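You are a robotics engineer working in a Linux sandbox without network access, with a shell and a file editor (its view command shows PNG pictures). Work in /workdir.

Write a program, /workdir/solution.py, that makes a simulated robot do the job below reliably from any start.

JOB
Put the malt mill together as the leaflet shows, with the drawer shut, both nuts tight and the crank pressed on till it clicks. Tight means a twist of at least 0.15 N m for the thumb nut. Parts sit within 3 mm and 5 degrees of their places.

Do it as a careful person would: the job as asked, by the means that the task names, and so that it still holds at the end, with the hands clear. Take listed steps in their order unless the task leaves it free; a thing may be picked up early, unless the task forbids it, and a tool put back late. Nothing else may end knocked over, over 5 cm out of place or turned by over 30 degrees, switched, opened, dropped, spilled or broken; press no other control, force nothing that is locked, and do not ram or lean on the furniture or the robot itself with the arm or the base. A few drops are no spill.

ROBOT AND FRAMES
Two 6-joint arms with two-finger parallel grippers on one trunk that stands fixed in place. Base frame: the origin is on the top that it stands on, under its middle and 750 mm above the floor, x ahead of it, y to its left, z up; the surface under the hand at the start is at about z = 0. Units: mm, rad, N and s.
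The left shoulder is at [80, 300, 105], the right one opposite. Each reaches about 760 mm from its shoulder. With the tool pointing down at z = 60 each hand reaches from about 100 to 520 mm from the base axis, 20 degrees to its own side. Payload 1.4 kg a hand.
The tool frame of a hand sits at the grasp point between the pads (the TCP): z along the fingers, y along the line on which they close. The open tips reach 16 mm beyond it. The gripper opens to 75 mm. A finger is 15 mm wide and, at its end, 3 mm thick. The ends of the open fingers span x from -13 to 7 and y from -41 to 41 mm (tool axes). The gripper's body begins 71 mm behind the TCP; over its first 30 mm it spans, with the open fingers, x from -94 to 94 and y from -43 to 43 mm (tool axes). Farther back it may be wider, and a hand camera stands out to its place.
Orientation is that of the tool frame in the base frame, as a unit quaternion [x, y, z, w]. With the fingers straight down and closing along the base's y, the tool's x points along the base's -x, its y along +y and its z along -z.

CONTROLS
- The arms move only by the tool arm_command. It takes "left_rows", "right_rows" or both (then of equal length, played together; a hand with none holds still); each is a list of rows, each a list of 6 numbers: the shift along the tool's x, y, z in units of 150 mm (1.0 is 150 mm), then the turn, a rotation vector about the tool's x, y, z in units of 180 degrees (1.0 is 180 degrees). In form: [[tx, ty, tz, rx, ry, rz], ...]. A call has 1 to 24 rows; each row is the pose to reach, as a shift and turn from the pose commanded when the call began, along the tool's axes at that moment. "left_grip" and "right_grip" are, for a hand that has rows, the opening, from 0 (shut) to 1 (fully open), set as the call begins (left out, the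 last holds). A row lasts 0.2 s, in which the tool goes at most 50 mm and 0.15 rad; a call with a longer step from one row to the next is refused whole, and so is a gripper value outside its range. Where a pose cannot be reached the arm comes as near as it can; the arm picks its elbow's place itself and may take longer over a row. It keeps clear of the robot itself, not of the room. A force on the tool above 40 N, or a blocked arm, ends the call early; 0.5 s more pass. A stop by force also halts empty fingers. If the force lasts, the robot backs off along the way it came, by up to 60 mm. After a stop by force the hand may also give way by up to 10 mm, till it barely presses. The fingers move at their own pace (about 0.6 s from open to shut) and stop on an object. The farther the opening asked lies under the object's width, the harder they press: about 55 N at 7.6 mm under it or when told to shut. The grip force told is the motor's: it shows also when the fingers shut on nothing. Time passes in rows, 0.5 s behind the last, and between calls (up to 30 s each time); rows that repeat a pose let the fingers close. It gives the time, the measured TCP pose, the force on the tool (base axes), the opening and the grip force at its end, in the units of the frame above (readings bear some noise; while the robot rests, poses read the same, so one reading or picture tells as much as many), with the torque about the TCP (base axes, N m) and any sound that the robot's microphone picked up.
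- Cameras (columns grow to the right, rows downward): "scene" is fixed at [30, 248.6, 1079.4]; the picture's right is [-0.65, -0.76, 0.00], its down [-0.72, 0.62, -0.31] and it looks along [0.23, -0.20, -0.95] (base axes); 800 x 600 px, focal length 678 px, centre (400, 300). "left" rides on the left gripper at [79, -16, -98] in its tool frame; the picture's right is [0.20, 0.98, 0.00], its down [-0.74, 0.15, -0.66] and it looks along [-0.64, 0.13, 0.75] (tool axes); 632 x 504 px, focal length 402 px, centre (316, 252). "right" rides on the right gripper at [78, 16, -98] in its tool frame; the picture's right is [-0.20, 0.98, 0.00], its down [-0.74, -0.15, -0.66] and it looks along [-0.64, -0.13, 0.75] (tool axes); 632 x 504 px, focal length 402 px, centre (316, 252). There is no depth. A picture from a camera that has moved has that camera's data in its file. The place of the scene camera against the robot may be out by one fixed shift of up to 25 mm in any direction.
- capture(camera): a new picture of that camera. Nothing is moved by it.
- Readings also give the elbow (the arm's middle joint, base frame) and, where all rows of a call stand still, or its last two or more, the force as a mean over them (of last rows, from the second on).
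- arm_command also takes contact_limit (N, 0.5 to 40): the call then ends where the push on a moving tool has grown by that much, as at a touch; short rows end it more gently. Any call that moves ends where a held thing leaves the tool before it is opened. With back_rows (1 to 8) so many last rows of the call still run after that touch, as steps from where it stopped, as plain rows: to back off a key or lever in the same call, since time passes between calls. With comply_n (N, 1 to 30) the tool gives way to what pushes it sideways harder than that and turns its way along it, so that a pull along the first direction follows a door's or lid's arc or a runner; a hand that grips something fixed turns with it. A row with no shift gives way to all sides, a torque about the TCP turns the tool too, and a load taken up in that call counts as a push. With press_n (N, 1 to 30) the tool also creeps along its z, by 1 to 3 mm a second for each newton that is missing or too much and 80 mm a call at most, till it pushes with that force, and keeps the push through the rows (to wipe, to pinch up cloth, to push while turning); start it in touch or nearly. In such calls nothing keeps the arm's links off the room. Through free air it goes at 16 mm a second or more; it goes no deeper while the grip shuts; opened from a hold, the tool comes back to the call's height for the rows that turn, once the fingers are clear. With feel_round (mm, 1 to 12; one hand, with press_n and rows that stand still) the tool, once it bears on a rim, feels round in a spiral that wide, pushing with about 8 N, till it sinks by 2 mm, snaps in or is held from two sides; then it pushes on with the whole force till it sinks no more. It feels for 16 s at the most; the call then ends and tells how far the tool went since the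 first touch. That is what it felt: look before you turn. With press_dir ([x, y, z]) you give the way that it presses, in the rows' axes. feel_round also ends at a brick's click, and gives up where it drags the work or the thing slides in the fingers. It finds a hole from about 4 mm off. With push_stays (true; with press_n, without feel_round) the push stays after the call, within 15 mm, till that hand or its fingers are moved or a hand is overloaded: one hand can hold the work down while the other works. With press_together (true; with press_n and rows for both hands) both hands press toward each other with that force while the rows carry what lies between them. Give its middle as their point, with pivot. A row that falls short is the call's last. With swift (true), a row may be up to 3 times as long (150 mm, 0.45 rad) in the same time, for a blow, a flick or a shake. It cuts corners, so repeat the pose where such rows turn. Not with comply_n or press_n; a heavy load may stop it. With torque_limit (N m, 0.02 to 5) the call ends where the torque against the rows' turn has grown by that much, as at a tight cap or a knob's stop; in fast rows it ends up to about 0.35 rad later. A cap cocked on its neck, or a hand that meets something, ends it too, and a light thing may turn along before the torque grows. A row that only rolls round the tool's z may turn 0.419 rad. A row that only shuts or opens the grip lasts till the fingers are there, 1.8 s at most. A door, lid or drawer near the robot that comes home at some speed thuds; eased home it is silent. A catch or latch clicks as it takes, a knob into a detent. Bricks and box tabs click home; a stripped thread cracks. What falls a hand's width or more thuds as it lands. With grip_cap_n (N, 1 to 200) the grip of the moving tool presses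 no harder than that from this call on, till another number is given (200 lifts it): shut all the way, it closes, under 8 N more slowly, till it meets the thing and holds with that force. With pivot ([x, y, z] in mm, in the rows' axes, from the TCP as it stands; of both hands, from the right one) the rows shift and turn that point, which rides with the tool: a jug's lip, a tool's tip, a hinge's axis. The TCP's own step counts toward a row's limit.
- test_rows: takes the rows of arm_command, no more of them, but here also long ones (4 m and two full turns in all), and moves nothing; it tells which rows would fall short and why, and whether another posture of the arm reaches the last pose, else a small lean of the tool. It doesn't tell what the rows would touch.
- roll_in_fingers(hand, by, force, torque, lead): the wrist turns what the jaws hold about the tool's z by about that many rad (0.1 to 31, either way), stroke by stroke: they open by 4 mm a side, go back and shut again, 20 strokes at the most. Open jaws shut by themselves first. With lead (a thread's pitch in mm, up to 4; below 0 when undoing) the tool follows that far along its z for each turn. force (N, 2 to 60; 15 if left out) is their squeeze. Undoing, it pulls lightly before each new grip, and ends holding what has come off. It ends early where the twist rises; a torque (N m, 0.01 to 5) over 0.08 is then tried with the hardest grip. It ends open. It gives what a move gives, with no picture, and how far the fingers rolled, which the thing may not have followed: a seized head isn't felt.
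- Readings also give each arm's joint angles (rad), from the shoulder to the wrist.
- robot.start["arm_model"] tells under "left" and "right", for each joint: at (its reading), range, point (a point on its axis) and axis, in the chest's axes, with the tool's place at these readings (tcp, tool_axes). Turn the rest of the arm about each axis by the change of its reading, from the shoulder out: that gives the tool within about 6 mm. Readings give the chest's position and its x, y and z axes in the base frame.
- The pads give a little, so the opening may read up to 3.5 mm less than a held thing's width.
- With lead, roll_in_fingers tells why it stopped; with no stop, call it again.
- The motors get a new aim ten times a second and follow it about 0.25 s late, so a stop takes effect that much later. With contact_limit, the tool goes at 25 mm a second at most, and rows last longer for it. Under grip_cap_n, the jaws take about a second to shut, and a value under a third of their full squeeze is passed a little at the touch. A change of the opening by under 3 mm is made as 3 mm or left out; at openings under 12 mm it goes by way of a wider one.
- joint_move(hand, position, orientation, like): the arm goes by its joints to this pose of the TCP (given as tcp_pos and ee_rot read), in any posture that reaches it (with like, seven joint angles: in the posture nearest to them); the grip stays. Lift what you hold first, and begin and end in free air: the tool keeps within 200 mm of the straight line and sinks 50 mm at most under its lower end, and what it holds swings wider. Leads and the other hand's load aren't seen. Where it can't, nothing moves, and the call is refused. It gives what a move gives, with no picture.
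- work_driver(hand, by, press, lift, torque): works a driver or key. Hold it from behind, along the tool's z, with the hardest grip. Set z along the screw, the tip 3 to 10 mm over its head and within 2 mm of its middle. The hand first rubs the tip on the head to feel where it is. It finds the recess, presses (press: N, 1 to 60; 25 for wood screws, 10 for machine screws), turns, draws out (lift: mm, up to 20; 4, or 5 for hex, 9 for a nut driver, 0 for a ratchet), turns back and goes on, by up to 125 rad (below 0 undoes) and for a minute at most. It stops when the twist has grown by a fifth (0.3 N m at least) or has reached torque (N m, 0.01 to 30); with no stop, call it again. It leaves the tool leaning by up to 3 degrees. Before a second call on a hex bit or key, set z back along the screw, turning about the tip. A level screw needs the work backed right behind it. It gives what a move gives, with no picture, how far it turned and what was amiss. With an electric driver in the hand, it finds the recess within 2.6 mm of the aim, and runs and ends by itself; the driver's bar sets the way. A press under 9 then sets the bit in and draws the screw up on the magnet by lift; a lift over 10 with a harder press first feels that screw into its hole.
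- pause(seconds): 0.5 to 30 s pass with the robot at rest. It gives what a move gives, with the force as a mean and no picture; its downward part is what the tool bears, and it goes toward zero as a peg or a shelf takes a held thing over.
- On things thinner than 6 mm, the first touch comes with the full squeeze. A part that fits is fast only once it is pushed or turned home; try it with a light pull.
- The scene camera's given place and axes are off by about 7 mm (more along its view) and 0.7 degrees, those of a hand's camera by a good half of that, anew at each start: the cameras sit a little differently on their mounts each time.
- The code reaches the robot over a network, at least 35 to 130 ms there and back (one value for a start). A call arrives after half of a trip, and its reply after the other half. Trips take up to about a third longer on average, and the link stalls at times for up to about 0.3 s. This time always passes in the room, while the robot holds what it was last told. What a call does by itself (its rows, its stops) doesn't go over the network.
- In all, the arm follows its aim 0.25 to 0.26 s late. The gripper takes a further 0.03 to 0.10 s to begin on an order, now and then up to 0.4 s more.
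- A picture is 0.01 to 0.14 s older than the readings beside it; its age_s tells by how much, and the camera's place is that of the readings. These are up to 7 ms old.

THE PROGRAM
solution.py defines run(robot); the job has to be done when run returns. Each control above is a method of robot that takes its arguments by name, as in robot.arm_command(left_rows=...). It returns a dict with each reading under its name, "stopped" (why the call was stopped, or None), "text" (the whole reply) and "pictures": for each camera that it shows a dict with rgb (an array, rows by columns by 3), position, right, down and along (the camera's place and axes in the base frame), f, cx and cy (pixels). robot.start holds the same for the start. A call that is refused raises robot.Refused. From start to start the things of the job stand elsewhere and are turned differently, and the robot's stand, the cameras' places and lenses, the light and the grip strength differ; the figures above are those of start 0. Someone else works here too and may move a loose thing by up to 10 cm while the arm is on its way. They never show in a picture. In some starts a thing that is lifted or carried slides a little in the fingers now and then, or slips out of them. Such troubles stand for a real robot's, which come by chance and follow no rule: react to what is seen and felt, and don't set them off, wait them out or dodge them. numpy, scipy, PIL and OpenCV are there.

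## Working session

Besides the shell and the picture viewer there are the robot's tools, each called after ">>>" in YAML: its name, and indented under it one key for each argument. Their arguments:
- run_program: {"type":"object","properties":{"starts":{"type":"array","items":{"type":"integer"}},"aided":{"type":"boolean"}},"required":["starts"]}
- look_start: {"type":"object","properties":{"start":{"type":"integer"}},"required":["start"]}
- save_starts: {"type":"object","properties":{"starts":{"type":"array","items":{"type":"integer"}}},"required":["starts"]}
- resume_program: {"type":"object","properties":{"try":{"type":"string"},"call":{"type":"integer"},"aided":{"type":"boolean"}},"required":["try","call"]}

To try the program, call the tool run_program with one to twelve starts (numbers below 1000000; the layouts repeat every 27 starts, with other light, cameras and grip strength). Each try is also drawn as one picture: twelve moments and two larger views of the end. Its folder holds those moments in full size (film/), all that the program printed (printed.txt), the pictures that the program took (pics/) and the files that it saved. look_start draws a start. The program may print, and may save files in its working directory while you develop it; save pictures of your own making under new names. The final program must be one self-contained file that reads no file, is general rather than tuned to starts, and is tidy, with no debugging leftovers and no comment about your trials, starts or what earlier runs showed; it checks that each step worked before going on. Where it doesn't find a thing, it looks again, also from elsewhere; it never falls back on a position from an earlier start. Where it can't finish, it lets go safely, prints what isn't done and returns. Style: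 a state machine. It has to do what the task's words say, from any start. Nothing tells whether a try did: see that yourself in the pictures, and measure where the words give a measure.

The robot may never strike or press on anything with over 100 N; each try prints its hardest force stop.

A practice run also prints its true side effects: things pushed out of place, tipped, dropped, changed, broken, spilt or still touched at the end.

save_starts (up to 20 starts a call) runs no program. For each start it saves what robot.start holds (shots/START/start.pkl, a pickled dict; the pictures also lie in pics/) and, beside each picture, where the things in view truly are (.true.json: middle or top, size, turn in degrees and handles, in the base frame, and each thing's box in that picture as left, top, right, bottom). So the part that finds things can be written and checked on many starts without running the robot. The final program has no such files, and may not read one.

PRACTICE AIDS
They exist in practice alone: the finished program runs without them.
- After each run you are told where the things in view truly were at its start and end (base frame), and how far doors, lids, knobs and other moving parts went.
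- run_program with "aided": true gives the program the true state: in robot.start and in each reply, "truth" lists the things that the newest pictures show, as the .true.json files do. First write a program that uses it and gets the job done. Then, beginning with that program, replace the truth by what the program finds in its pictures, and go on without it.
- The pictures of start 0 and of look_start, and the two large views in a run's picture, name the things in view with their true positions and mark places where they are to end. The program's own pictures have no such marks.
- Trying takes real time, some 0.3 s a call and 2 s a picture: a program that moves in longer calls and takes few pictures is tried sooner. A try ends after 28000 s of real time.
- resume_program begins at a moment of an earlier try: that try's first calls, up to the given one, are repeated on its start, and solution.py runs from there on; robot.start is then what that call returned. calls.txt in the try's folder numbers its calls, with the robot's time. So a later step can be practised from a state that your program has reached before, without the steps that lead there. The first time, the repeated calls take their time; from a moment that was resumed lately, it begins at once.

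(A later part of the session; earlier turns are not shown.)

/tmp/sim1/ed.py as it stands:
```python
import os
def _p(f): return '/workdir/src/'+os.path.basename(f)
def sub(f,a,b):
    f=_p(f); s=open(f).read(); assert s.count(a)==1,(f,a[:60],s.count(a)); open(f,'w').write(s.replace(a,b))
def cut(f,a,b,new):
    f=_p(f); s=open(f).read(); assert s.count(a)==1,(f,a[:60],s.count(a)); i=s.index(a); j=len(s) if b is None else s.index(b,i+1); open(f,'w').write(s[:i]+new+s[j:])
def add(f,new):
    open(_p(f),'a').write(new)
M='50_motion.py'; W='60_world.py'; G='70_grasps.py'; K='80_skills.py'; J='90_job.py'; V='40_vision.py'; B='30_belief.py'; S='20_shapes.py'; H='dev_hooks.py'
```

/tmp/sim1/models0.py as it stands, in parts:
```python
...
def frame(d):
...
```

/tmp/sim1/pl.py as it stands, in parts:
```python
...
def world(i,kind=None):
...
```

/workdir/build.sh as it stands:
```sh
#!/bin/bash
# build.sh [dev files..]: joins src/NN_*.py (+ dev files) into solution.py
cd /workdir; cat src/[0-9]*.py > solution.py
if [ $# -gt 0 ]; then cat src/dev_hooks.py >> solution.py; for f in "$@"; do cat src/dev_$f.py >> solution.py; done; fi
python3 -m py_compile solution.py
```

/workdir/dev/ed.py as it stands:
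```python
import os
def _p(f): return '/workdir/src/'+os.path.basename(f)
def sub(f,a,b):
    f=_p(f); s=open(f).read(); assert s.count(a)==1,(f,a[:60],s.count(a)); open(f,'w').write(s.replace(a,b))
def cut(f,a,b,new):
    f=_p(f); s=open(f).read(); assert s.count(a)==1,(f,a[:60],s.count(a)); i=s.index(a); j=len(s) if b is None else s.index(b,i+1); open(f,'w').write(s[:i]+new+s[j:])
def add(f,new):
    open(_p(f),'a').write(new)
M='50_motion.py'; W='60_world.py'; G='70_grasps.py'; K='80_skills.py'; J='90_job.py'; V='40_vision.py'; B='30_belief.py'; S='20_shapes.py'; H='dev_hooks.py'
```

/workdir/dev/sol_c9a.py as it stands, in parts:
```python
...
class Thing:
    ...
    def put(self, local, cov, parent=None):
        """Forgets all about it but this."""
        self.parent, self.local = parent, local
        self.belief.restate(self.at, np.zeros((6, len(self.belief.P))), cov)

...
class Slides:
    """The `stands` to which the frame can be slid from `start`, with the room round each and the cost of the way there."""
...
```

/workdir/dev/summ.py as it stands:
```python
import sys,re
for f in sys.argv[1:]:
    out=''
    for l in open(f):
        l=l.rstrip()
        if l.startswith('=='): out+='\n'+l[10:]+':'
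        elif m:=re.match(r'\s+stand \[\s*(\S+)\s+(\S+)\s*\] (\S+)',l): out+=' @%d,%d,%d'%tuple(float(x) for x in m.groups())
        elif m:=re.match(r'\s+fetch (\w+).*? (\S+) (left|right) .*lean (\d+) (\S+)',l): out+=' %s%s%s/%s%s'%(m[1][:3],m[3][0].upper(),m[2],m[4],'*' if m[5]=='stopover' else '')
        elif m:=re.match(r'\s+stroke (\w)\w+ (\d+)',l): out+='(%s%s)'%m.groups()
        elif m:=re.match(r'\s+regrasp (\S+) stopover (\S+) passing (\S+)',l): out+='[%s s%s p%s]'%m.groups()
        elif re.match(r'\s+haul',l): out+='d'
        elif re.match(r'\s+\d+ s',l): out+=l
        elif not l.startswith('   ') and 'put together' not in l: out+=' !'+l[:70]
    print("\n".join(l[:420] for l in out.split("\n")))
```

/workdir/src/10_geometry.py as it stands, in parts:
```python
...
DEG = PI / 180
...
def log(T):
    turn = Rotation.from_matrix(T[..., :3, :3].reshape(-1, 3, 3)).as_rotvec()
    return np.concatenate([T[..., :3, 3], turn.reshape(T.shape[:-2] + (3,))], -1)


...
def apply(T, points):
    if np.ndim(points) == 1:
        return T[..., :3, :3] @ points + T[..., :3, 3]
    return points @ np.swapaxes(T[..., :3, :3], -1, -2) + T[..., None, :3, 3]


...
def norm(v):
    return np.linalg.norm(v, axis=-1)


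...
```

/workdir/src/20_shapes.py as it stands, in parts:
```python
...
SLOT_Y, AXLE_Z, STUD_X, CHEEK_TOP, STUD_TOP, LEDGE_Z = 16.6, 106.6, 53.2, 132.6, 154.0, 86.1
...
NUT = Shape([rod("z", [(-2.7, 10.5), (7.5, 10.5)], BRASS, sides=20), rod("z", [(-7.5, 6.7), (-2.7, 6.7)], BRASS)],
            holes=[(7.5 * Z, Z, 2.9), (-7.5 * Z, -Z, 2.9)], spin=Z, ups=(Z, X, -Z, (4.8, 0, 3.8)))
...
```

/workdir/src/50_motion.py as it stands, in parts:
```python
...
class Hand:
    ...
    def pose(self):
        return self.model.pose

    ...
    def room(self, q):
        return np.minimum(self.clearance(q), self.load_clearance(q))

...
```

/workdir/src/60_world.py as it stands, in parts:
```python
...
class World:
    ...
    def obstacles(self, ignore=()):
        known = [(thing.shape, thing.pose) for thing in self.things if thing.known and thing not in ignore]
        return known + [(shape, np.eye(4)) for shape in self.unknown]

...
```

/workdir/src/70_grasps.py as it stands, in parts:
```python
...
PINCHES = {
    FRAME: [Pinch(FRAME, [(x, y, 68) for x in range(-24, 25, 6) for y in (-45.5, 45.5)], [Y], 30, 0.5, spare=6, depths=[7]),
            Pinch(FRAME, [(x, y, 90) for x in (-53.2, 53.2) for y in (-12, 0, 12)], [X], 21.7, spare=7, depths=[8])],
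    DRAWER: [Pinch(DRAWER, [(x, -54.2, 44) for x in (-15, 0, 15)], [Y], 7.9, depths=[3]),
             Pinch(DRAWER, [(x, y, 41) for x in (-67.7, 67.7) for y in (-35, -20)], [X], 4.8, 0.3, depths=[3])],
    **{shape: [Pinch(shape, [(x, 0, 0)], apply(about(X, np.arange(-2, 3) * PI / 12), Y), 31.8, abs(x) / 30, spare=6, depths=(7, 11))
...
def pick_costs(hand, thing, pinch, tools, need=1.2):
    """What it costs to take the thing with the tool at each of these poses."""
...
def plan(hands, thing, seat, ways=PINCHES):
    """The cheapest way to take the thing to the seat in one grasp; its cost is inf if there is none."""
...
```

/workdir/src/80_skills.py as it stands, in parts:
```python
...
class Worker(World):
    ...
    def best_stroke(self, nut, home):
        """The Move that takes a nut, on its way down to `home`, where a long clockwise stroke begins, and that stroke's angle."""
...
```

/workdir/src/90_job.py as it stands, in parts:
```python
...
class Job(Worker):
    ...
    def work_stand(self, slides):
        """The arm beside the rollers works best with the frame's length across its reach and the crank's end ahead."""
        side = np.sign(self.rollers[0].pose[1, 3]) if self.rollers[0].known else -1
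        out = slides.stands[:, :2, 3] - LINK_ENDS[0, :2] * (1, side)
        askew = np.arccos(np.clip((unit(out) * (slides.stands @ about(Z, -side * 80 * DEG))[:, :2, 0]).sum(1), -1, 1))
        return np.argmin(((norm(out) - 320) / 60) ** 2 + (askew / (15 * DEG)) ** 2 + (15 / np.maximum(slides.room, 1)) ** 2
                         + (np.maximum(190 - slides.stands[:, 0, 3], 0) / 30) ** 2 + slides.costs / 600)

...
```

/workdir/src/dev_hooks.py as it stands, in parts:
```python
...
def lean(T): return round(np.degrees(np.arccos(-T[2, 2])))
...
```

```bash
cd /workdir/dev; export OMP_NUM_THREADS=1 OPENBLAS_NUM_THREADS=1; cat > t_9.py <<'E'
from pl import *
w=world(9,Job)
for t in w.things: print(t.name, t.known and (t.pose[:3,3].round(), t.pose[2,:3].round(2)))
w.frame.put(pose((193,-6,0),(0,0,-13.6*DEG)),0)
for k,t in enumerate(w.tasks[:5]):
    p=t.parts[0] if k<4 else t.parts[1]; p.put(t.seat.poses[len(t.seat.poses)//2 if k in (1,) else 0],0,w.frame)
t=w.tasks[5]
for n in w.nuts:
    if n.known:
        t0=time.time(); m=plan(w.hands,n,t.seat); print(n.name,m.cost,m.hand and m.hand.name,time.time()-t0)
        for p in PINCHES[NUT]:
            print([np.isfinite(pick_costs(h,n,p,n.pose@p.tools)).sum() for h in w.hands],len(p.tools))
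E
timeout 200 python3 t_9.py; grep -h "fetch nut\|stand " ../runs/053_start9/log.txt | head
```

```text
frame (array([421.,  24.,   0.]), array([0., 0., 1.]))
leaflet (array([645.,  15.,   0.]), array([0., 0., 1.]))
drawer (array([259., 258.,   9.]), array([0., 0., 1.]))
lid (array([488., 341.,  23.]), array([0., 0., 1.]))
hopper (array([446., 187.,   8.]), array([0., 0., 1.]))
roller board (array([ 349., -257.,    0.]), array([0., 0., 1.]))
hopper board (array([364., 262.,   0.]), array([0., 0., 1.]))
drive roller (array([ 270., -322.,   30.]), array([0., 0., 1.]))
short roller (array([ 264., -257.,   30.]), array([0., 0., 1.]))
crank (array([ 407., -281.,   19.]), array([0., 1., 0.]))
cap 1 (array([ 345., -150.,   28.]), array([0., 0., 1.]))
cap 2 (array([ 470., -163.,   28.]), array([0., 0., 1.]))
nut 1 (array([ 239., -214.,   16.]), array([0., 0., 1.]))
nut 2 (array([ 274., -162.,   16.]), array([0., 0., 1.]))
nut 1 3.063237861833491 left 3.667479991912842
[np.int64(10), np.int64(98)] 2304
[np.int64(4), np.int64(59)] 1152
[np.int64(0), np.int64(0)] 96
nut 2 2.962621890249302 left 2.1476991176605225
[np.int64(22), np.int64(142)] 2304
[np.int64(15), np.int64(84)] 1152
[np.int64(0), np.int64(0)] 96
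   stand [146.7 -17.3] 93.59591896911935 from [416.7  22.7] 173.59591646815946
   stand [196.8  -5.4] -16.020357304673233 from [146.8 -25.4] 93.97964124850752
   fetch nut 1 1.3 right [-2.1 -3.6 12.6] lean 21 4.5
   fetch nut 1 1.2 left [-1.1  4.1 12.6] lean 23 4.5
   fetch nut 2 1.8 right [ 1.4 -2.5 13. ] lean 13 4.5
   fetch nut 2 1.2 right [ 2.8 -4.8 11.9] lean 30 4.5
   fetch nut 2 7.0 right [10.9  1.4  0. ] lean 41 stopover
   fetch nut 2 7.2 right [11.  0.  0.] lean 45 stopover
   fetch nut 2 6.9 right [11.  0.  0.] lean 37 stopover
   fetch nut 2 6.8 right [11.  0.  0.] lean 35 stopover
```

```bash
cd /workdir/dev; export OMP_NUM_THREADS=1 OPENBLAS_NUM_THREADS=1; cat >> t_9.py <<'E'
for k in (5,6):
  t=w.tasks[k]
  for n in w.nuts:
    for h in w.hands:
        t0=time.time(); m=plan([h],n,t.seat); print(k,n.name,h.name,'%.1f'%m.cost,m.hand and lean(n.pose@m.grasp),'%.1fs'%(time.time()-t0))
print([(p.name,p.pose[:3,3].round()) for p in w.mill])
E
timeout 200 python3 t_9.py | tail -9; grep -A6 "cap 2" s1.txt s2.txt | grep -v "drag lag" | grep -B3 -A6 "not where" | cut -c1-150 | head -30
```

```text
5 nut 1 left 3.1 30 0.4s
5 nut 1 right inf None 1.4s
5 nut 2 left 3.0 30 0.6s
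5 nut 2 right inf None 1.7s
6 nut 1 left 2.3 23 0.4s
6 nut 1 right 1.6 15 0.8s
6 nut 2 left 2.2 23 0.5s
6 nut 2 right 1.5 15 0.9s
[('frame', array([193.,  -6.,   0.])), ('drawer', array([191., -15.,   8.])), ('drive roller', array([189., -22., 107.])), ('short roller', array([197.,  10., 107.])), ('cap 1', array([141.,   7., 133.])), ('cap 2', array([245., -19., 133.]))]
s2.txt:   fetch cap 2 2.0 right [ 0. -7. 18.] lean 23 3.0
s2.txt:    carry cap 2 2 z 43 177 154 len 332/294 0.3s
s2.txt-   check 1 2 [0. 0. 0. 0. 0. 0.]
s2.txt-a thumb nut: the nut 2 is not where it was
s2.txt-a thumb nut: the nut 2 is not where it was
```

```bash
cd /workdir/dev; export OMP_NUM_THREADS=1 OPENBLAS_NUM_THREADS=1; grep -n -A5 "^FIXTURES" ../src/20_shapes.py | cut -c1-200; grep -n "LINK_ENDS =" -A2 ../src/*.py | cut -c1-200; cat > t_9b.py <<'E'
from pl import *
for x,y,yaw in ((185,-6,-14),(193,-6,-14),(200,-6,-14),(210,-6,-14),(220,-6,-18),(200,-25,-14),(210,-25,-14),(230,-10,-20)):
  w=world(9,Job)
  w.frame.put(pose((x,y,0),(0,0,yaw*DEG)),0)
  for k,t in enumerate(w.tasks[:5]):
    p=t.parts[0] if k<4 else t.parts[1]; p.put(t.seat.poses[len(t.seat.poses)//2 if k in (1,) else 0],0,w.frame)
  t=w.tasks[5]; out=[]
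  for h in w.hands:
    m=min((plan([h],n,t.seat) for n in w.nuts),key=lambda m:m.cost); out.append('%s %.1f'%(h.name[0],m.cost))
  try: m,a=w.best_stroke(w.nuts[0],w.frame.pose@t.seat.poses[0]); out.append('%s %d'%(m.hand.name,a/DEG))
  except Setback: out.append('-')
  print(x,y,yaw,out,flush=True)
E
timeout 300 python3 t_9b.py; for f in s1.txt s2.txt; do python3 summ.py $f | cut -c1-230; done
```

```text
214:FIXTURES = Shape([rod("z", [(0, 55), (900, 55)], ROBOT)]
215-                 + mirrored([rod("z", [(0, 45), (130, 45)], ROBOT, (60, 300)), box((20, 100), (195, 405), (0, 22), ROBOT)], Y),
216-                 step=50)
217-
218-# A finger's sections in the tool's axes: z, back x, front x, inner and outer y beyond half the opening.
219-FINGER = np.array([(16, -5, 6, 0.1, 2.7), (2, -17.2, 6.3, 0, 4.9), (-10, -28, 6.3, 0.75, 7), (-28, -44, 6.3, 1.8, 14.1),
../src/10_geometry.py:129:LINK_ENDS = np.array([(60, 300, 105), (20, 0, 0), (0, 0, 264), (-60, 0, 245), (0, 0, 74), (0, 0, 0)])
../src/10_geometry.py-130-LINK_WEIGHTS = [(1, (0, 0, 132), 13.7), (2, (-50, 0, 125), 9.8), (3, (-10, 0, 50), 4.4),
../src/10_geometry.py-131-                (4, (0, 0, 10), 3.9), (5, (10, 0, 70), 6.9)]
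185 -6 -14 ['l inf', 'r inf', 'left 70']
193 -6 -14 ['l 3.0', 'r inf', 'left 80']
200 -6 -14 ['l 2.3', 'r 2.5', 'left 90']
210 -6 -14 ['l 2.2', 'r 2.3', 'left 94']
220 -6 -18 ['l 2.1', 'r 2.2', 'left 100']
200 -25 -14 ['l 2.5', 'r 2.3', 'left 90']
210 -25 -14 ['l 2.4', 'r 2.4', 'left 90']
230 -10 -20 ['l 2.2', 'r 2.1', 'left 100']

11: @347,87,-100d draL1.9/15 @187,47,-11d driR1.1/0 shoL2.2/15 capR2.3/23 capR1.9/23 nutL2.3/30(l105) nutR1.7/23(l140) craR3.0/30 hopL1.7/45 lidL1.5/38   54 s
13: @334,56,-75d draL1.3/23 @194,16,-14d driR1.1/0 shoL2.5/30 capR2.0/15 capR2.3/15 nutL2.5/30(l94) nutR12.1/7*[inf s10.6 pinf] nutR6.5/15*[inf s5.9 pinf] nutR1.5/22(l135) craR2.9/30 hopL1.7/45 lidL1.6/38   101 s
2: @298,-21,-120d draL1.3/15 @218,-11,-20d driR0.9/8 shoL2.8/31 capR1.9/15 capR7.6/8*[inf s53.6 p5.6] nutR2.0/30(l100) nutR1.6/15(r135) craR2.8/22 hopL2.0/45 lidL1.4/38   57 s
6: @362,-89,-73d draR2.0/22 @312,-99,-43d driR1.0/8 shoR3.2/8 capR1.6/23 capR1.7/15 nutR1.6/22(r135) nutR1.6/15(r135) craR2.7/22 hopR1.9/45 lidL2.0/45   35 s
21: @352,13,-75d draL1.2/8 @202,-7,-14d driR1.1/0 shoL2.8/31 capR1.9/15 capR6.9/8*[inf s53.8 p5.7] nutR2.1/30(l94) nutR1.6/23(r135) craR2.8/22 hopL1.8/45 lidL1.5/38   60 s
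20: @347,2,-89d draL1.3/23 @227,-8,-19d driR1.5/31 shoL2.7/30 capR1.8/15 capR1.8/15 nutR2.1/30(l100) nutR11.9/15*[inf s10.7 pinf] nutR6.5/23*[inf s5.8 pinf] nutR1.5/14(r135) craR2.8/15 hopL1.8/53 lidL1.3/38   90 s

8: @366,-115,-87d draL1.5/15 @336,-115,-47d driR0.9/8 shoR3.1/0 capR1.9/15 capR1.8/15 nutR1.5/23(r140) nutR1.6/23(r135) craR2.9/30 hopR2.0/45 lidL2.0/45   47 s
19: @401,-4,-92d draL3.0/22 @191,-4,-13d driR1.1/0 shoL2.8/31 capR1.8/15 capR7.0/0*[inf s53.5 p5.4] nutL3.1/30(l80) nutR12.1/22*[inf s10.8 pinf] nutR6.5/22*[inf s5.8 pinf] nutR1.5/14(r140) craR2.8/22 hopL1.7/45 lidL1.6/38   115 s
12: @348,-56,-83d draL1.6/8 @278,-56,-32d driR1.1/17 shoR3.4/17 capR5.5/0[inf s5.0 pinf] capR1.6/15 capR10.1/0*[inf s53.8 p8.8] nutR1.6/23(r140) nutR6.3/0*[inf s5.2 pinf] nutR1.6/15(r135) craR2.8/22 hopR2.3/45 lidL1.5/38   116 s
22: @333,87,-92d draL1.9/38 @183,57,-2d driR1.2/0 shoL2.2/15 capR2.5/23 capR2.1/23 nutL2.2/23(l105) nutR13.1/38*[inf s11.4 pinf] nutR6.7/15*[inf s6.0 pinf] nutR1.7/14(l140) craR3.1/30 hopL2.0/45 lidL1.6/38   89 s
9: @161,-16,93dd draL1.2/15 @193,-5,-13dd driR1.1/0 shoL2.7/30 capR1.7/15 capR2.0/23 !a thumb nut: the nut 2 is not where it was !a thumb nut: the nut 2 is not where it was
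```

```bash
cd /workdir/dev; export OMP_NUM_THREADS=1 OPENBLAS_NUM_THREADS=1; cat > e109.py <<'E'
from ed import *
sub(J,'''        return np.argmin(((norm(out) - 320) / 60) ** 2 + (askew / (15 * DEG)) ** 2 + (15 / np.maximum(slides.room, 1)) ** 2
                         + (np.maximum(190 - slides.stands[:, 0, 3], 0) / 30) ** 2 + slides.costs / 600)''',
'''        cramped = np.maximum(168 - norm(apply(slides.stands, np.outer([-STUD_X, STUD_X], X))).min(1), 0)      # a nut this near the trunk is hard to turn
        return np.argmin(((norm(out) - 320) / 60) ** 2 + (askew / (15 * DEG)) ** 2 + (15 / np.maximum(slides.room, 1)) ** 2
                         + (cramped / 14) ** 2 + slides.costs / 600)''')
E
python3 e109.py; cd ..; ./build.sh 0; cd dev; cat > t_ws.py <<'E'
from pl import *
for i in range(27):
  w=world(i,Job)
  sl=Slides(w.obstacles(w.mill+[w.drawer]),w.frame.pose); k=w.work_stand(sl); T=sl.stands[k]
  print(i,T[:2,3].round(),round(log(T)[5]/DEG),'room %.0f'%sl.room[k],'stud %.0f'%norm(apply(T,-STUD_X*X)),end=' | ' if i%3<2 else '\n',flush=True)
E
timeout 300 python3 t_ws.py
```

```text
0 [224. -15.] -19 room 54 stud 174 | 1 [217.  -6.] -17 room 61 stud 166 | 2 [218. -11.] -20 room 58 stud 168
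3 [212.  52.] -10 room 30 stud 171 | 4 [216. -11.] -17 room 51 stud 165 | 5 [209.  47.] -6 room 32 stud 165
6 [312. -99.] -43 room 34 stud 280 | 7 [270. -68.] -34 room 40 stud 229 | 8 [ 336. -115.] -47 room 30 stud 309
9 [221.  -6.] -16 room 38 stud 170 | 10 [285. -63.] -35 room 44 stud 244 | 11 [207.  47.] -11 room 28 stud 165
12 [278. -56.] -33 room 46 stud 235 | 13 [214.  16.] -15 room 38 stud 165 | 14 [220. -17.] -17 room 54 stud 169
15 [199.  64.] -9 room 32 stud 163 | 16 [220. -15.] -21 room 50 stud 170 | 17 [ 330. -134.] -47 room 16 stud 309
18 [217.  -3.] -15 room 52 stud 166 | 19 [231. -14.] -23 room 37 stud 182 | 20 [227.  -8.] -20 room 46 stud 177
21 [242. -17.] -25 room 42 stud 194 | 22 [203.  67.] -12 room 28 stud 170 | 23 [207.  51.] -13 room 32 stud 167
24 [302. -93.] -38 room 45 stud 267 | 25 [210.  47.] -7 room 26 stud 166 | 26 [223. -13.] -18 room 49 stud 172
```

>>> run_program:
  starts: [90,94,97,98,102]

```text
start 90: the program ran to its end; ended at 1423 s after 827 calls; force stops 0; side effects: none; picture: runs/054_start90/film.png
truly, at the start (base frame, mm): malt mill frame middle [421.0, 24.0, 77.0], turned 174.0 degrees; short roller middle [264.0, -257.0, 30.0], turned -85.0 degrees; drive roller middle [293.0, -320.0, 30.0], turned -85.0 degrees; bearing cap middle [345.0, -150.0, 24.0], turned -149.0 degrees; bearing cap middle [470.0, -163.0, 24.0], turned 53.0 degrees; mill hopper middle [445.0, 187.0, 80.0], turned -90.0 degrees; hopper lid middle [488.0, 342.0, 36.0], turned -91.0 degrees; grist drawer middle [266.0, 270.0, 36.0], turned 151.0 degrees; thumb nut middle [239.0, -214.0, 16.0], turned 27.0 degrees; thumb nut middle [274.0, -162.0, 16.0], turned 20.0 degrees; mill crank middle [447.0, -317.0, 19.0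], turned 5.0 degrees; hopper board middle [364.0, 262.0, 9.0], turned -90.0 degrees; roller board middle [349.0, -257.0, 20.0], turned -85.0 degrees; malt mill leaflet middle [645.0, 15.0, 133.0], turned -93.0 degrees
truly, at the end (base frame, mm): malt mill frame middle [219.0, 1.0, 77.0], turned -13.0 degrees; bearing cap middle [166.0, 13.0, 130.0], turned 167.0 degrees; hopper lid middle [218.0, 1.0, 243.0], turned 167.0 degrees; grist drawer middle [213.0, -21.0, 38.0], turned -13.0 degrees; thumb nut middle [167.0, 13.0, 154.0], turned 2.0 degrees; mill crank middle [343.0, -39.0, 72.0], turned 78.0 degrees; hopper board middle [364.0, 262.0, 9.0], turned -90.0 degrees; roller board middle [349.0, -257.0, 20.0], turned -85.0 degrees
The mill is put together.

start 94: the program ran to its end; ended at 1359 s after 811 calls; force stops 0; side effects: none; picture: runs/054_start94/film.png
truly, at the start (base frame, mm): malt mill frame middle [284.0, 56.0, 77.0], turned -55.0 degrees; short roller middle [265.0, -217.0, 30.0], turned -90.0 degrees; drive roller middle [288.0, -282.0, 30.0], turned -90.0 degrees; bearing cap middle [440.0, -150.0, 28.0], turned -90.0 degrees; bearing cap middle [366.0, -96.0, 16.0], turned -96.0 degrees; mill hopper middle [430.0, 265.0, 80.0], turned -90.0 degrees; hopper lid middle [467.0, 505.0, 28.0], turned 3.0 degrees; grist drawer middle [252.0, 367.0, 36.0], turned 63.0 degrees; thumb nut middle [438.0, -90.0, 10.0], turned -179.0 degrees; thumb nut middle [339.0, -150.0, 16.0], turned 44.0 degrees; mill crank middle [442.0, -294.0, 19.0], turned 0.0 degrees; hopper board middle [350.0, 340.0, 9.0], turned -90.0 degrees; roller board middle [350.0, -225.0, 20.0], turned -90.0 degrees; malt mill leaflet middle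 [635.0, 163.0, 133.0], turned -90.0 degrees
truly, at the end (base frame, mm): malt mill frame middle [208.0, 25.0, 77.0], turned -16.0 degrees; bearing cap middle [156.0, 40.0, 130.0], turned -16.0 degrees; mill hopper middle [208.0, 25.0, 160.0], turned 164.0 degrees; hopper lid middle [207.0, 25.0, 243.0], turned -106.0 degrees; grist drawer middle [201.0, 3.0, 38.0], turned -16.0 degrees; thumb nut middle [157.0, 40.0, 154.0], turned 59.0 degrees; hopper board middle [350.0, 340.0, 9.0], turned -90.0 degrees; roller board middle [350.0, -225.0, 20.0], turned -90.0 degrees
The mill is put together.

start 97: the program ran to its end; ended at 1591 s after 916 calls; force stops 0; side effects: none; picture: runs/054_start97/film.png
truly, at the start (base frame, mm): malt mill frame middle [300.0, -15.0, 77.0], turned 99.0 degrees; short roller middle [263.0, -266.0, 30.0], turned -97.0 degrees; drive roller middle [278.0, -333.0, 30.0], turned -97.0 degrees; bearing cap middle [399.0, -194.0, 24.0], turned -82.0 degrees; bearing cap middle [439.0, -275.0, 28.0], turned -97.0 degrees; mill hopper middle [439.0, 182.0, 80.0], turned -92.0 degrees; hopper lid middle [498.0, 363.0, 34.0], turned 63.0 degrees; grist drawer middle [270.0, 255.0, 36.0], turned 11.0 degrees; thumb nut middle [239.0, -136.0, 10.0], turned -4.0 degrees; mill crank middle [429.0, -363.0, 19.0], turned -7.0 degrees; roller board middle [347.0, -284.0, 20.0], turned -97.0 degrees; hopper board middle [361.0, 260.0, 9.0], turned -92.0 degrees; malt mill leaflet middle [649.0, 31.0, 133.0], turned -88.0 degrees
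truly, at the end (base frame, mm): malt mill frame middle [236.0, -13.0, 77.0], turned -23.0 degrees; drive roller middle [250.0, -37.0, 108.0], turned -113.0 degrees; bearing cap middle [188.0, 8.0, 130.0], turned -23.0 degrees; mill hopper middle [236.0, -13.0, 160.0], turned 157.0 degrees; hopper lid middle [235.0, -13.0, 243.0], turned -23.0 degrees; grist drawer middle [226.0, -34.0, 38.0], turned -23.0 degrees; thumb nut middle [188.0, 8.0, 154.0], turned 11.0 degrees; mill crank middle [350.0, -77.0, 72.0], turned 67.0 degrees; hopper board middle [361.0, 260.0, 9.0], turned -92.0 degrees; roller board middle [347.0, -284.0, 20.0], turned -97.0 degrees
a bearing cap: the cap 2 slipped out of the fingers
a thumb nut: the nut 1 is not where it was
The mill is put together.

start 98: the program ran to its end; ended at 1357 s after 811 calls; force stops 0; side effects: none; picture: runs/054_start98/film.png
truly, at the start (base frame, mm): malt mill frame middle [300.0, -124.0, 77.0], turned 23.0 degrees; short roller middle [216.0, -368.0, 30.0], turned -89.0 degrees; drive roller middle [239.0, -433.0, 30.0], turned -89.0 degrees; bearing cap middle [421.0, -285.0, 26.0], turned -38.0 degrees; bearing cap middle [391.0, -354.0, 28.0], turned -89.0 degrees; mill hopper middle [354.0, 64.0, 80.0], turned -91.0 degrees; hopper lid middle [391.0, 239.0, 36.0], turned 114.0 degrees; grist drawer middle [192.0, 167.0, 36.0], turned -77.0 degrees; thumb nut middle [160.0, -493.0, 16.0], turned -86.0 degrees; thumb nut middle [303.0, -355.0, 16.0], turned 62.0 degrees; mill crank middle [393.0, -443.0, 19.0], turned 1.0 degrees; hopper board middle [275.0, 140.0, 9.0], turned -91.0 degrees; roller board middle [301.0, -375.0, 20.0], turned -89.0 degrees; malt mill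 leaflet middle [600.0, -104.0, 133.0], turned -89.0 degrees
truly, at the end (base frame, mm): malt mill frame middle [343.0, -126.0, 77.0], turned -53.0 degrees; bearing cap middle [311.0, -84.0, 130.0], turned -52.0 degrees; bearing cap middle [376.0, -168.0, 130.0], turned -53.0 degrees; mill hopper middle [343.0, -126.0, 160.0], turned -52.0 degrees; hopper lid middle [343.0, -126.0, 243.0], turned 128.0 degrees; grist drawer middle [324.0, -141.0, 38.0], turned -53.0 degrees; thumb nut middle [311.0, -84.0, 154.0], turned 87.0 degrees; mill crank middle [412.0, -239.0, 72.0], turned 38.0 degrees; roller board middle [301.0, -375.0, 20.0], turned -89.0 degrees; hopper board middle [275.0, 140.0, 9.0], turned -91.0 degrees
the lid: it sits 6 mm and 4 degrees off
The mill is put together.

start 102: the program ran to its end; ended at 1608 s after 996 calls; force stops 0; side effects: none; picture: runs/054_start102/film.png
truly, at the start (base frame, mm): malt mill frame middle [372.0, 13.0, 77.0], turned -15.0 degrees; short roller middle [265.0, -267.0, 30.0], turned -90.0 degrees; drive roller middle [288.0, -332.0, 30.0], turned -90.0 degrees; bearing cap middle [469.0, -138.0, 22.0], turned -155.0 degrees; bearing cap middle [440.0, -255.0, 28.0], turned -90.0 degrees; mill hopper middle [431.0, 215.0, 80.0], turned -87.0 degrees; hopper lid middle [476.0, 386.0, 34.0], turned 152.0 degrees; grist drawer middle [266.0, 250.0, 36.0], turned -87.0 degrees; thumb nut middle [241.0, -144.0, 8.0], turned 151.0 degrees; thumb nut middle [280.0, -211.0, 16.0], turned -124.0 degrees; mill crank middle [442.0, -344.0, 19.0], turned 0.0 degrees; roller board middle [350.0, -275.0, 20.0], turned -90.0 degrees; hopper board middle [347.0, 285.0, 9.0], turned -87.0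 degrees; malt mill leaflet middle [629.0, -45.0, 133.0], turned -93.0 degrees
truly, at the end (base frame, mm): malt mill frame middle [244.0, -16.0, 77.0], turned -25.0 degrees; bearing cap middle [195.0, 6.0, 130.0], turned -25.0 degrees; mill hopper middle [244.0, -16.0, 160.0], turned 155.0 degrees; hopper lid middle [243.0, -17.0, 243.0], turned 65.0 degrees; grist drawer middle [234.0, -37.0, 38.0], turned -25.0 degrees; thumb nut middle [195.0, 6.0, 154.0], turned -7.0 degrees; hopper board middle [347.0, 285.0, 9.0], turned -87.0 degrees; roller board middle [350.0, -275.0, 20.0], turned -90.0 degrees
a bearing cap: the cap 2 has to be taken another way
The mill is put together.
```

```bash
cd /workdir
mkdir -p keep; cp solution.py keep/sol_054.py; tar czf keep/src_054.tgz src; ls runs/054_start90 | head -20; for s in 90 94 97 98 102; do echo == $s; grep -c . runs/054_start$s/log.txt; grep "check\|^the\|^a \|fetch\|regrasp" runs/054_start$s/log.txt | cut -c1-130; done
```

```text
calls.txt
ck_117_233.20.pkl
ck_129_253.20.pkl
ck_163_298.90.pkl
ck_192_339.40.pkl
ck_214_374.90.pkl
ck_215_376.80.pkl
ck_238_415.30.pkl
ck_257_434.60.pkl
ck_283_477.60.pkl
ck_309_502.50.pkl
ck_335_543.80.pkl
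ck_347_555.30.pkl
ck_371_594.00.pkl
ck_384_606.90.pkl
ck_407_646.20.pkl
ck_424_666.30.pkl
ck_532_903.50.pkl
ck_54_131.80.pkl
ck_555_938.00.pkl
== 90
210
== CK fetch the drawer call 94 t 196 real 334
   fetch drawer 1.4 left [ 15.8 -54.2  46.9] lean 15 55.0
   check 1 1 [ 0.6 -0.5  0.1  0.2 -0.1 -0.1]
== CK fetch the drive roller call 215 t 377 real 533
   fetch drive roller 0.9 right [-1.4  0.  10.9] lean 7 0.0
   check 1 2 [-1.8  0.6  1.1  0.   0.2  0.1]
== CK fetch the short roller call 257 t 435 real 597
   fetch short roller 2.5 left [-0.   5.5  9.5] lean 30 0.0
   check 1 2 [ 0.1  0.   0.6 -0.   0.6 -0.3]
== CK fetch a bearing cap call 309 t 502 real 671
   fetch cap 1 1.7 right [  0.  -15.4  18.6] lean 15 3.0
   check 1 2 [ 0.  -0.2 -0.   0.2 -2.4 -0. ]
== CK fetch a bearing cap call 347 t 555 real 722
   fetch cap 2 2.0 right [ 0.  7. 18.] lean 22 3.0
   check 1 2 [-0.2  0.1 -0.3 -0.1  0.   0.2]
== CK fetch a thumb nut call 384 t 607 real 779
   fetch nut 2 2.4 left [-2.  2. 13.] lean 18 4.5
   check 1 1 [-0.1 -0.1  0.1 -0.9  2.5 -4.1]
== CK fetch a thumb nut call 532 t 904 real 1210
   fetch nut 1 2.1 right [-2. -2. 13.] lean 16 4.5
   check 1 1 [ 0.5 -0.4  0.2 -0.3 -0.6 -4.6]
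== CK fetch the crank call 659 t 1174 real 1595
   fetch crank 2.7 right [ 16.3   8.7 -19. ] lean 30 3.0
   check 1 2 [-0.2 -0.3 -0.4  5.4  0.2 -0. ]
== CK fetch the hopper call 697 t 1224 real 1676
   fetch hopper 1.8 left [-58.3   4.9 138.9] lean 45 0.0
   check 1 2 [-0.6 -0.7  1.2 -0.2 -0.   0.1]
== CK fetch the lid call 752 t 1293 real 1769
   fetch lid 1.5 left [ 2.6  1.5 29.3] lean 38 0.0
   check 1 2 [ 0.4 -0.4 -0.6 -0.   0.2 -0.2]
   check 5 3 [ 0.3 -9.7  0.5 -0.1  0.1 -0.6]
   check 1 1 [-0.1 -0.   0.6  0.3 -0.2 -0.1]
== 94
215
== CK fetch the drawer call 77 t 160 real 293
   fetch drawer 1.4 left [-16.1 -54.2  46.8] lean 23 55.0
   check 1 1 [ 0.3 -0.6  0.8  0.2  0.1  0.3]
== CK fetch the drive roller call 173 t 295 real 439
   fetch drive roller 1.0 right [-1.4  0.  10.9] lean 7 0.0
   check 1 1 [-1.9  0.3  2.4  0.   0.9 -0. ]
== CK fetch the short roller call 214 t 346 real 496
   fetch short roller 2.5 left [ 0.  -5.5  9.5] lean 30 0.0
   check 1 2 [ 0.4 -0.6  1.  -0.  -0.4 -0.1]
== CK fetch a bearing cap call 257 t 406 real 563
   fetch cap 2 1.8 right [  0. -17.  18.] lean 23 3.0
   check 1 2 [-0.1 -0.7  0.5  0.3 -0.9 -0.2]
== CK fetch a bearing cap call 302 t 461 real 623
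   fetch cap 1 2.3 right [  0. -35.  18.] lean 23 3.0
   check 1 2 [ 0.1  0.2  0.1  0.2 -1.1 -0.3]
== CK fetch a thumb nut call 339 t 505 real 669
   fetch nut 1 2.9 right [ 0.  -6.7 11.1] lean 34 4.5
   check 2 2 [-0.8  0.3  0.7  0.2  1.1 -4.8]
== CK fetch a thumb nut call 483 t 792 real 1074
   fetch nut 2 8.4 right [10.5 -2.8  3.8] lean 6 stopover
   regrasp inf stopover 6.3 passing inf [ 329.5 -441.8    9.9] [0.8 0.  0.6]
== CK fetch a thumb nut call 506 t 854 real 1158
   fetch nut 2 1.6 right [ 5.5 -0.  11.9] lean 23 4.5
   check 1 1 [-0.1  0.3 -0.2  0.4  0.3 -4.3]
== CK fetch the crank call 632 t 1111 real 1525
   fetch crank 3.0 right [ 16.3   8.7 -19. ] lean 30 3.0
   check 1 2 [-0.5 -0.  -0.5  6.6 -0.4 -0.2]
== CK fetch the hopper call 676 t 1165 real 1610
   fetch hopper 2.0 left [ 58.3   9.4 138.3] lean 53 0.0
   check 1 2 [-0.3 -0.   0.7  0.2  0.1 -0.1]
== CK fetch the lid call 729 t 1225 real 1690
   fetch lid 1.7 left [-2.2 -2.2 29.3] lean 31 0.0
   check 1 2 [-0.5 -0.2 -0.5 -0.  -0.1  0.1]
   check 5 2 [-0.3 -4.9  0.7 -0.5 -0.1 -0.1]
   check 1 1 [-0.4 -0.2  0.7  0.2 -0.2 -0.1]
== 97
228
== CK fetch the drawer call 113 t 213 real 344
   fetch drawer 1.1 left [-15.8 -54.2  46.9] lean 15 55.0
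   check 5 5 [-0.9 -0.5  1.5  0.6  0.5  0.2]
== CK fetch the drive roller call 232 t 406 real 536
   fetch drive roller 1.0 right [-1.4  0.  10.9] lean 7 0.0
   check 1 2 [ 0.5  0.2  0.5 -0.   0.  -0. ]
== CK fetch the short roller call 272 t 457 real 591
   fetch short roller 2.8 left [-1.4  5.5  9.4] lean 31 0.0
   check 1 2 [-0.7  0.4  0.5 -0.   0.2 -0.1]
== CK fetch a bearing cap call 317 t 517 real 656
   fetch cap 1 1.6 right [ 0.  15.4 18.6] lean 15 3.0
   check 1 2 [-0.3 -0.2  0.  -0.   1.7  0.1]
== CK fetch a bearing cap call 352 t 564 real 702
   fetch cap 2 1.7 right [ 0. 17. 18.] lean 23 0.0
a bearing cap: the cap 2 slipped out of the fingers
== CK fetch a bearing cap call 376 t 606 real 736
   fetch cap 2 1.5 right [ 0. 17. 18.] lean 23 0.0
   check 1 2 [-0.6 -0.2  0.2  0.2  0.3  0. ]
== CK fetch a thumb nut call 414 t 651 real 789
   fetch nut 1 2.2 right [-5.3  1.4 11.9] lean 30 4.5
a thumb nut: the nut 1 is not where it was
== CK fetch a thumb nut call 427 t 683 real 820
   fetch nut 1 2.2 right [-1.4 -5.3 11.9] lean 28 4.5
   check 1 1 [ 0.   0.2 -0.5 -0.  -1.6 -4.3]
== CK fetch a thumb nut call 563 t 958 real 1207
   fetch nut 2 12.2 right [10.2 -0.  -1.8] lean 23 stopover
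   regrasp inf stopover 10.9 passing inf [ 360.6 -252.3   18.4] [ 1.  0. -0.]
== CK fetch a thumb nut call 587 t 1015 real 1281
   fetch nut 2 6.5 right [10.2 -0.   6.6] lean 23 stopover
   regrasp inf stopover 5.9 passing inf [ 229.1 -461.6    9.9] [0.8 0.  0.6]
== CK fetch a thumb nut call 610 t 1070 real 1357
   fetch nut 2 1.5 right [ 5.5 -0.  11.9] lean 23 4.5
   check 1 1 [-0.1  0.6  0.3  0.9  0.2 -4.4]
== CK fetch the crank call 736 t 1335 real 1737
   fetch crank 2.6 right [ 16.3   8.7 -19. ] lean 30 3.0
   check 1 1 [-0.7  0.  -0.5  4.3  0.3  0.4]
== CK fetch the hopper call 787 t 1398 real 1854
   fetch hopper 2.0 left [-58.3  -9.4 138.3] lean 53 0.0
   check 1 2 [-0.2 -0.4  0.7 -0.2 -0.1 -0. ]
== CK fetch the lid call 838 t 1461 real 1930
   fetch lid 1.4 left [ 3.9  3.9 32.4] lean 26 0.0
   check 1 2 [ 0.9 -0.6 -0.9  0.1  0.1  0.3]
   check 5 3 [-0.4 -2.2  1.3 -0.   0.2 -0.8]
   check 1 1 [-0.3  0.   0.6  0.3 -0.1 -0.1]
== 98
213
== CK fetch the drawer call 90 t 182 real 300
   fetch drawer 1.7 right [-13.9 -54.2  46.8] lean 22 55.0
   check 1 1 [ 0.2 -0.8  0.4 -0.6  0.2  0.2]
== CK fetch the drive roller call 172 t 287 real 421
   fetch drive roller 0.9 right [-1.4  0.  10.9] lean 7 0.0
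   check 1 2 [-1.6 -0.   0.7  0.  -0.2 -0. ]
== CK fetch the short roller call 216 t 341 real 483
   fetch short roller 3.2 right [-1.4  0.  10.9] lean 8 21.0
   check 1 2 [-1.  -0.2  0.1 -0.  -0.3  0.1]
== CK fetch a bearing cap call 256 t 400 real 548
   fetch cap 2 1.7 right [ 0.   8.6 18.6] lean 13 3.0
   check 1 2 [-0.2 -0.2  0.5 -1.1 -0.2  0.1]
== CK fetch a bearing cap call 293 t 446 real 595
   fetch cap 1 1.7 right [ 0.  15.4 18.6] lean 15 0.0
   check 1 2 [ 0.1 -0.5 -0.1  0.4 -0.4 -0.2]
== CK fetch a thumb nut call 329 t 488 real 638
   fetch nut 2 1.8 right [ 0.7  2.7 13. ] lean 18 4.5
   check 1 1 [-0.2 -0.1  0.4 -0.2  0.7 -4. ]
== CK fetch a thumb nut call 452 t 758 real 1028
   fetch nut 1 1.9 right [-2. -2. 13.] lean 13 4.5
   check 1 1 [ 0.1 -0.1  0.2 -0.2 -0.5 -3.6]
== CK fetch the crank call 582 t 1020 real 1406
   fetch crank 2.8 right [ 16.3   9.2 -20.2] lean 23 3.0
   check 1 1 [ 0.3 -0.2  0.2  5.7 -0.1  0.1]
== CK fetch the hopper call 639 t 1090 real 1534
   fetch hopper 1.7 right [ 58.3 -19.3 139.6] lean 38 0.0
   check 1 2 [-0.2  0.2  1.1  0.  -0.   0.1]
== CK fetch the lid call 697 t 1158 real 1622
   fetch lid 2.2 left [ 7.1 -0.  30.8] lean 52 0.0
   check 5 6 [ 4.9  0.7  3.6  0.1 -3.9  0.9]
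the lid: it sits 6 mm and 4 degrees off
== CK fetch the lid call 758 t 1260 real 1737
   fetch lid 1.5 right [ 0.   3.  29.3] lean 38 0.0
   check 1 2 [-0.7  0.7 -0.6  0.  -0.3 -0.2]
   check 5 5 [-0.2 -1.9  0.5 -0.2  0.  -0.5]
== 102
234
== CK fetch the drawer call 215 t 330 real 460
   fetch drawer 1.3 left [-15.4 -54.2  47. ] lean 7 55.0
   check 3 3 [-0.4 -0.7  1.3  0.2  0.1  0.1]
== CK fetch the drive roller call 318 t 484 real 620
   fetch drive roller 1.0 right [-1.4  0.  10.9] lean 7 0.0
   check 1 1 [-1.3  0.1  1.6  0.   0.7 -0.1]
== CK fetch the short roller call 360 t 535 real 677
   fetch short roller 2.8 left [-1.4  5.5  9.4] lean 31 0.0
   check 1 2 [-0.7 -0.1  0.8  0.   0.3 -0.1]
== CK fetch a bearing cap call 415 t 602 real 749
   fetch cap 1 2.0 right [ 0. 17. 18.] lean 23 3.0
   check 1 2 [-0.5 -0.4 -0.1  0.1  1.1  0.2]
== CK fetch a bearing cap call 454 t 650 real 805
   fetch cap 2 8.0 right [ 0. 30. -7.] lean 8 stopover
a bearing cap: the cap 2 has to be taken another way
== CK fetch a bearing cap call 461 t 679 real 840
   fetch cap 2 9.5 left [  0.  -18.5  -5.3] lean 38 stopover
   regrasp inf stopover inf passing 7.1 [ 370.  -460.    19.9] [0. 0. 1.]
   check 1 2 [ 0.6  0.2 -0.  -0.1  0.8 -0.1]
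== CK fetch a thumb nut call 513 t 778 real 965
   fetch nut 1 1.8 right [-4.1  1.1 12.6] lean 19 4.5
   check 1 1 [-0.   0.  -0.5 -2.3  1.1 -3. ]
== CK fetch a thumb nut call 664 t 1066 real 1373
   fetch nut 2 2.0 right [-1.1 -4.1 12.6] lean 30 4.5
   check 1 1 [ 0.  -0.1  0.  -0.   0.3 -4.2]
== CK fetch the crank call 805 t 1339 real 1770
   fetch crank 2.6 right [ 16.3   8.7 -19. ] lean 30 3.0
   check 1 1 [-0.7 -0.8 -0.2  5.   0.  -0.4]
== CK fetch the hopper call 864 t 1415 real 1906
   fetch hopper 2.4 left [ 58.3   8.9 137.5] lean 60 0.0
   check 1 2 [0.1 0.3 0.4 0.4 0.  0. ]
== CK fetch the lid call 920 t 1481 real 1994
   fetch lid 1.5 left [-2.2 -2.2 29.3] lean 26 0.0
   check 1 2 [-0.8  0.3 -0.4  0.   0.3  0.3]
   check 5 4 [ 0.1 -9.6  0.9 -0.5 -0.3  0.3]
   check 1 1 [-0.2 -0.6  0.8  0.2 -0.2 -0.2]
```

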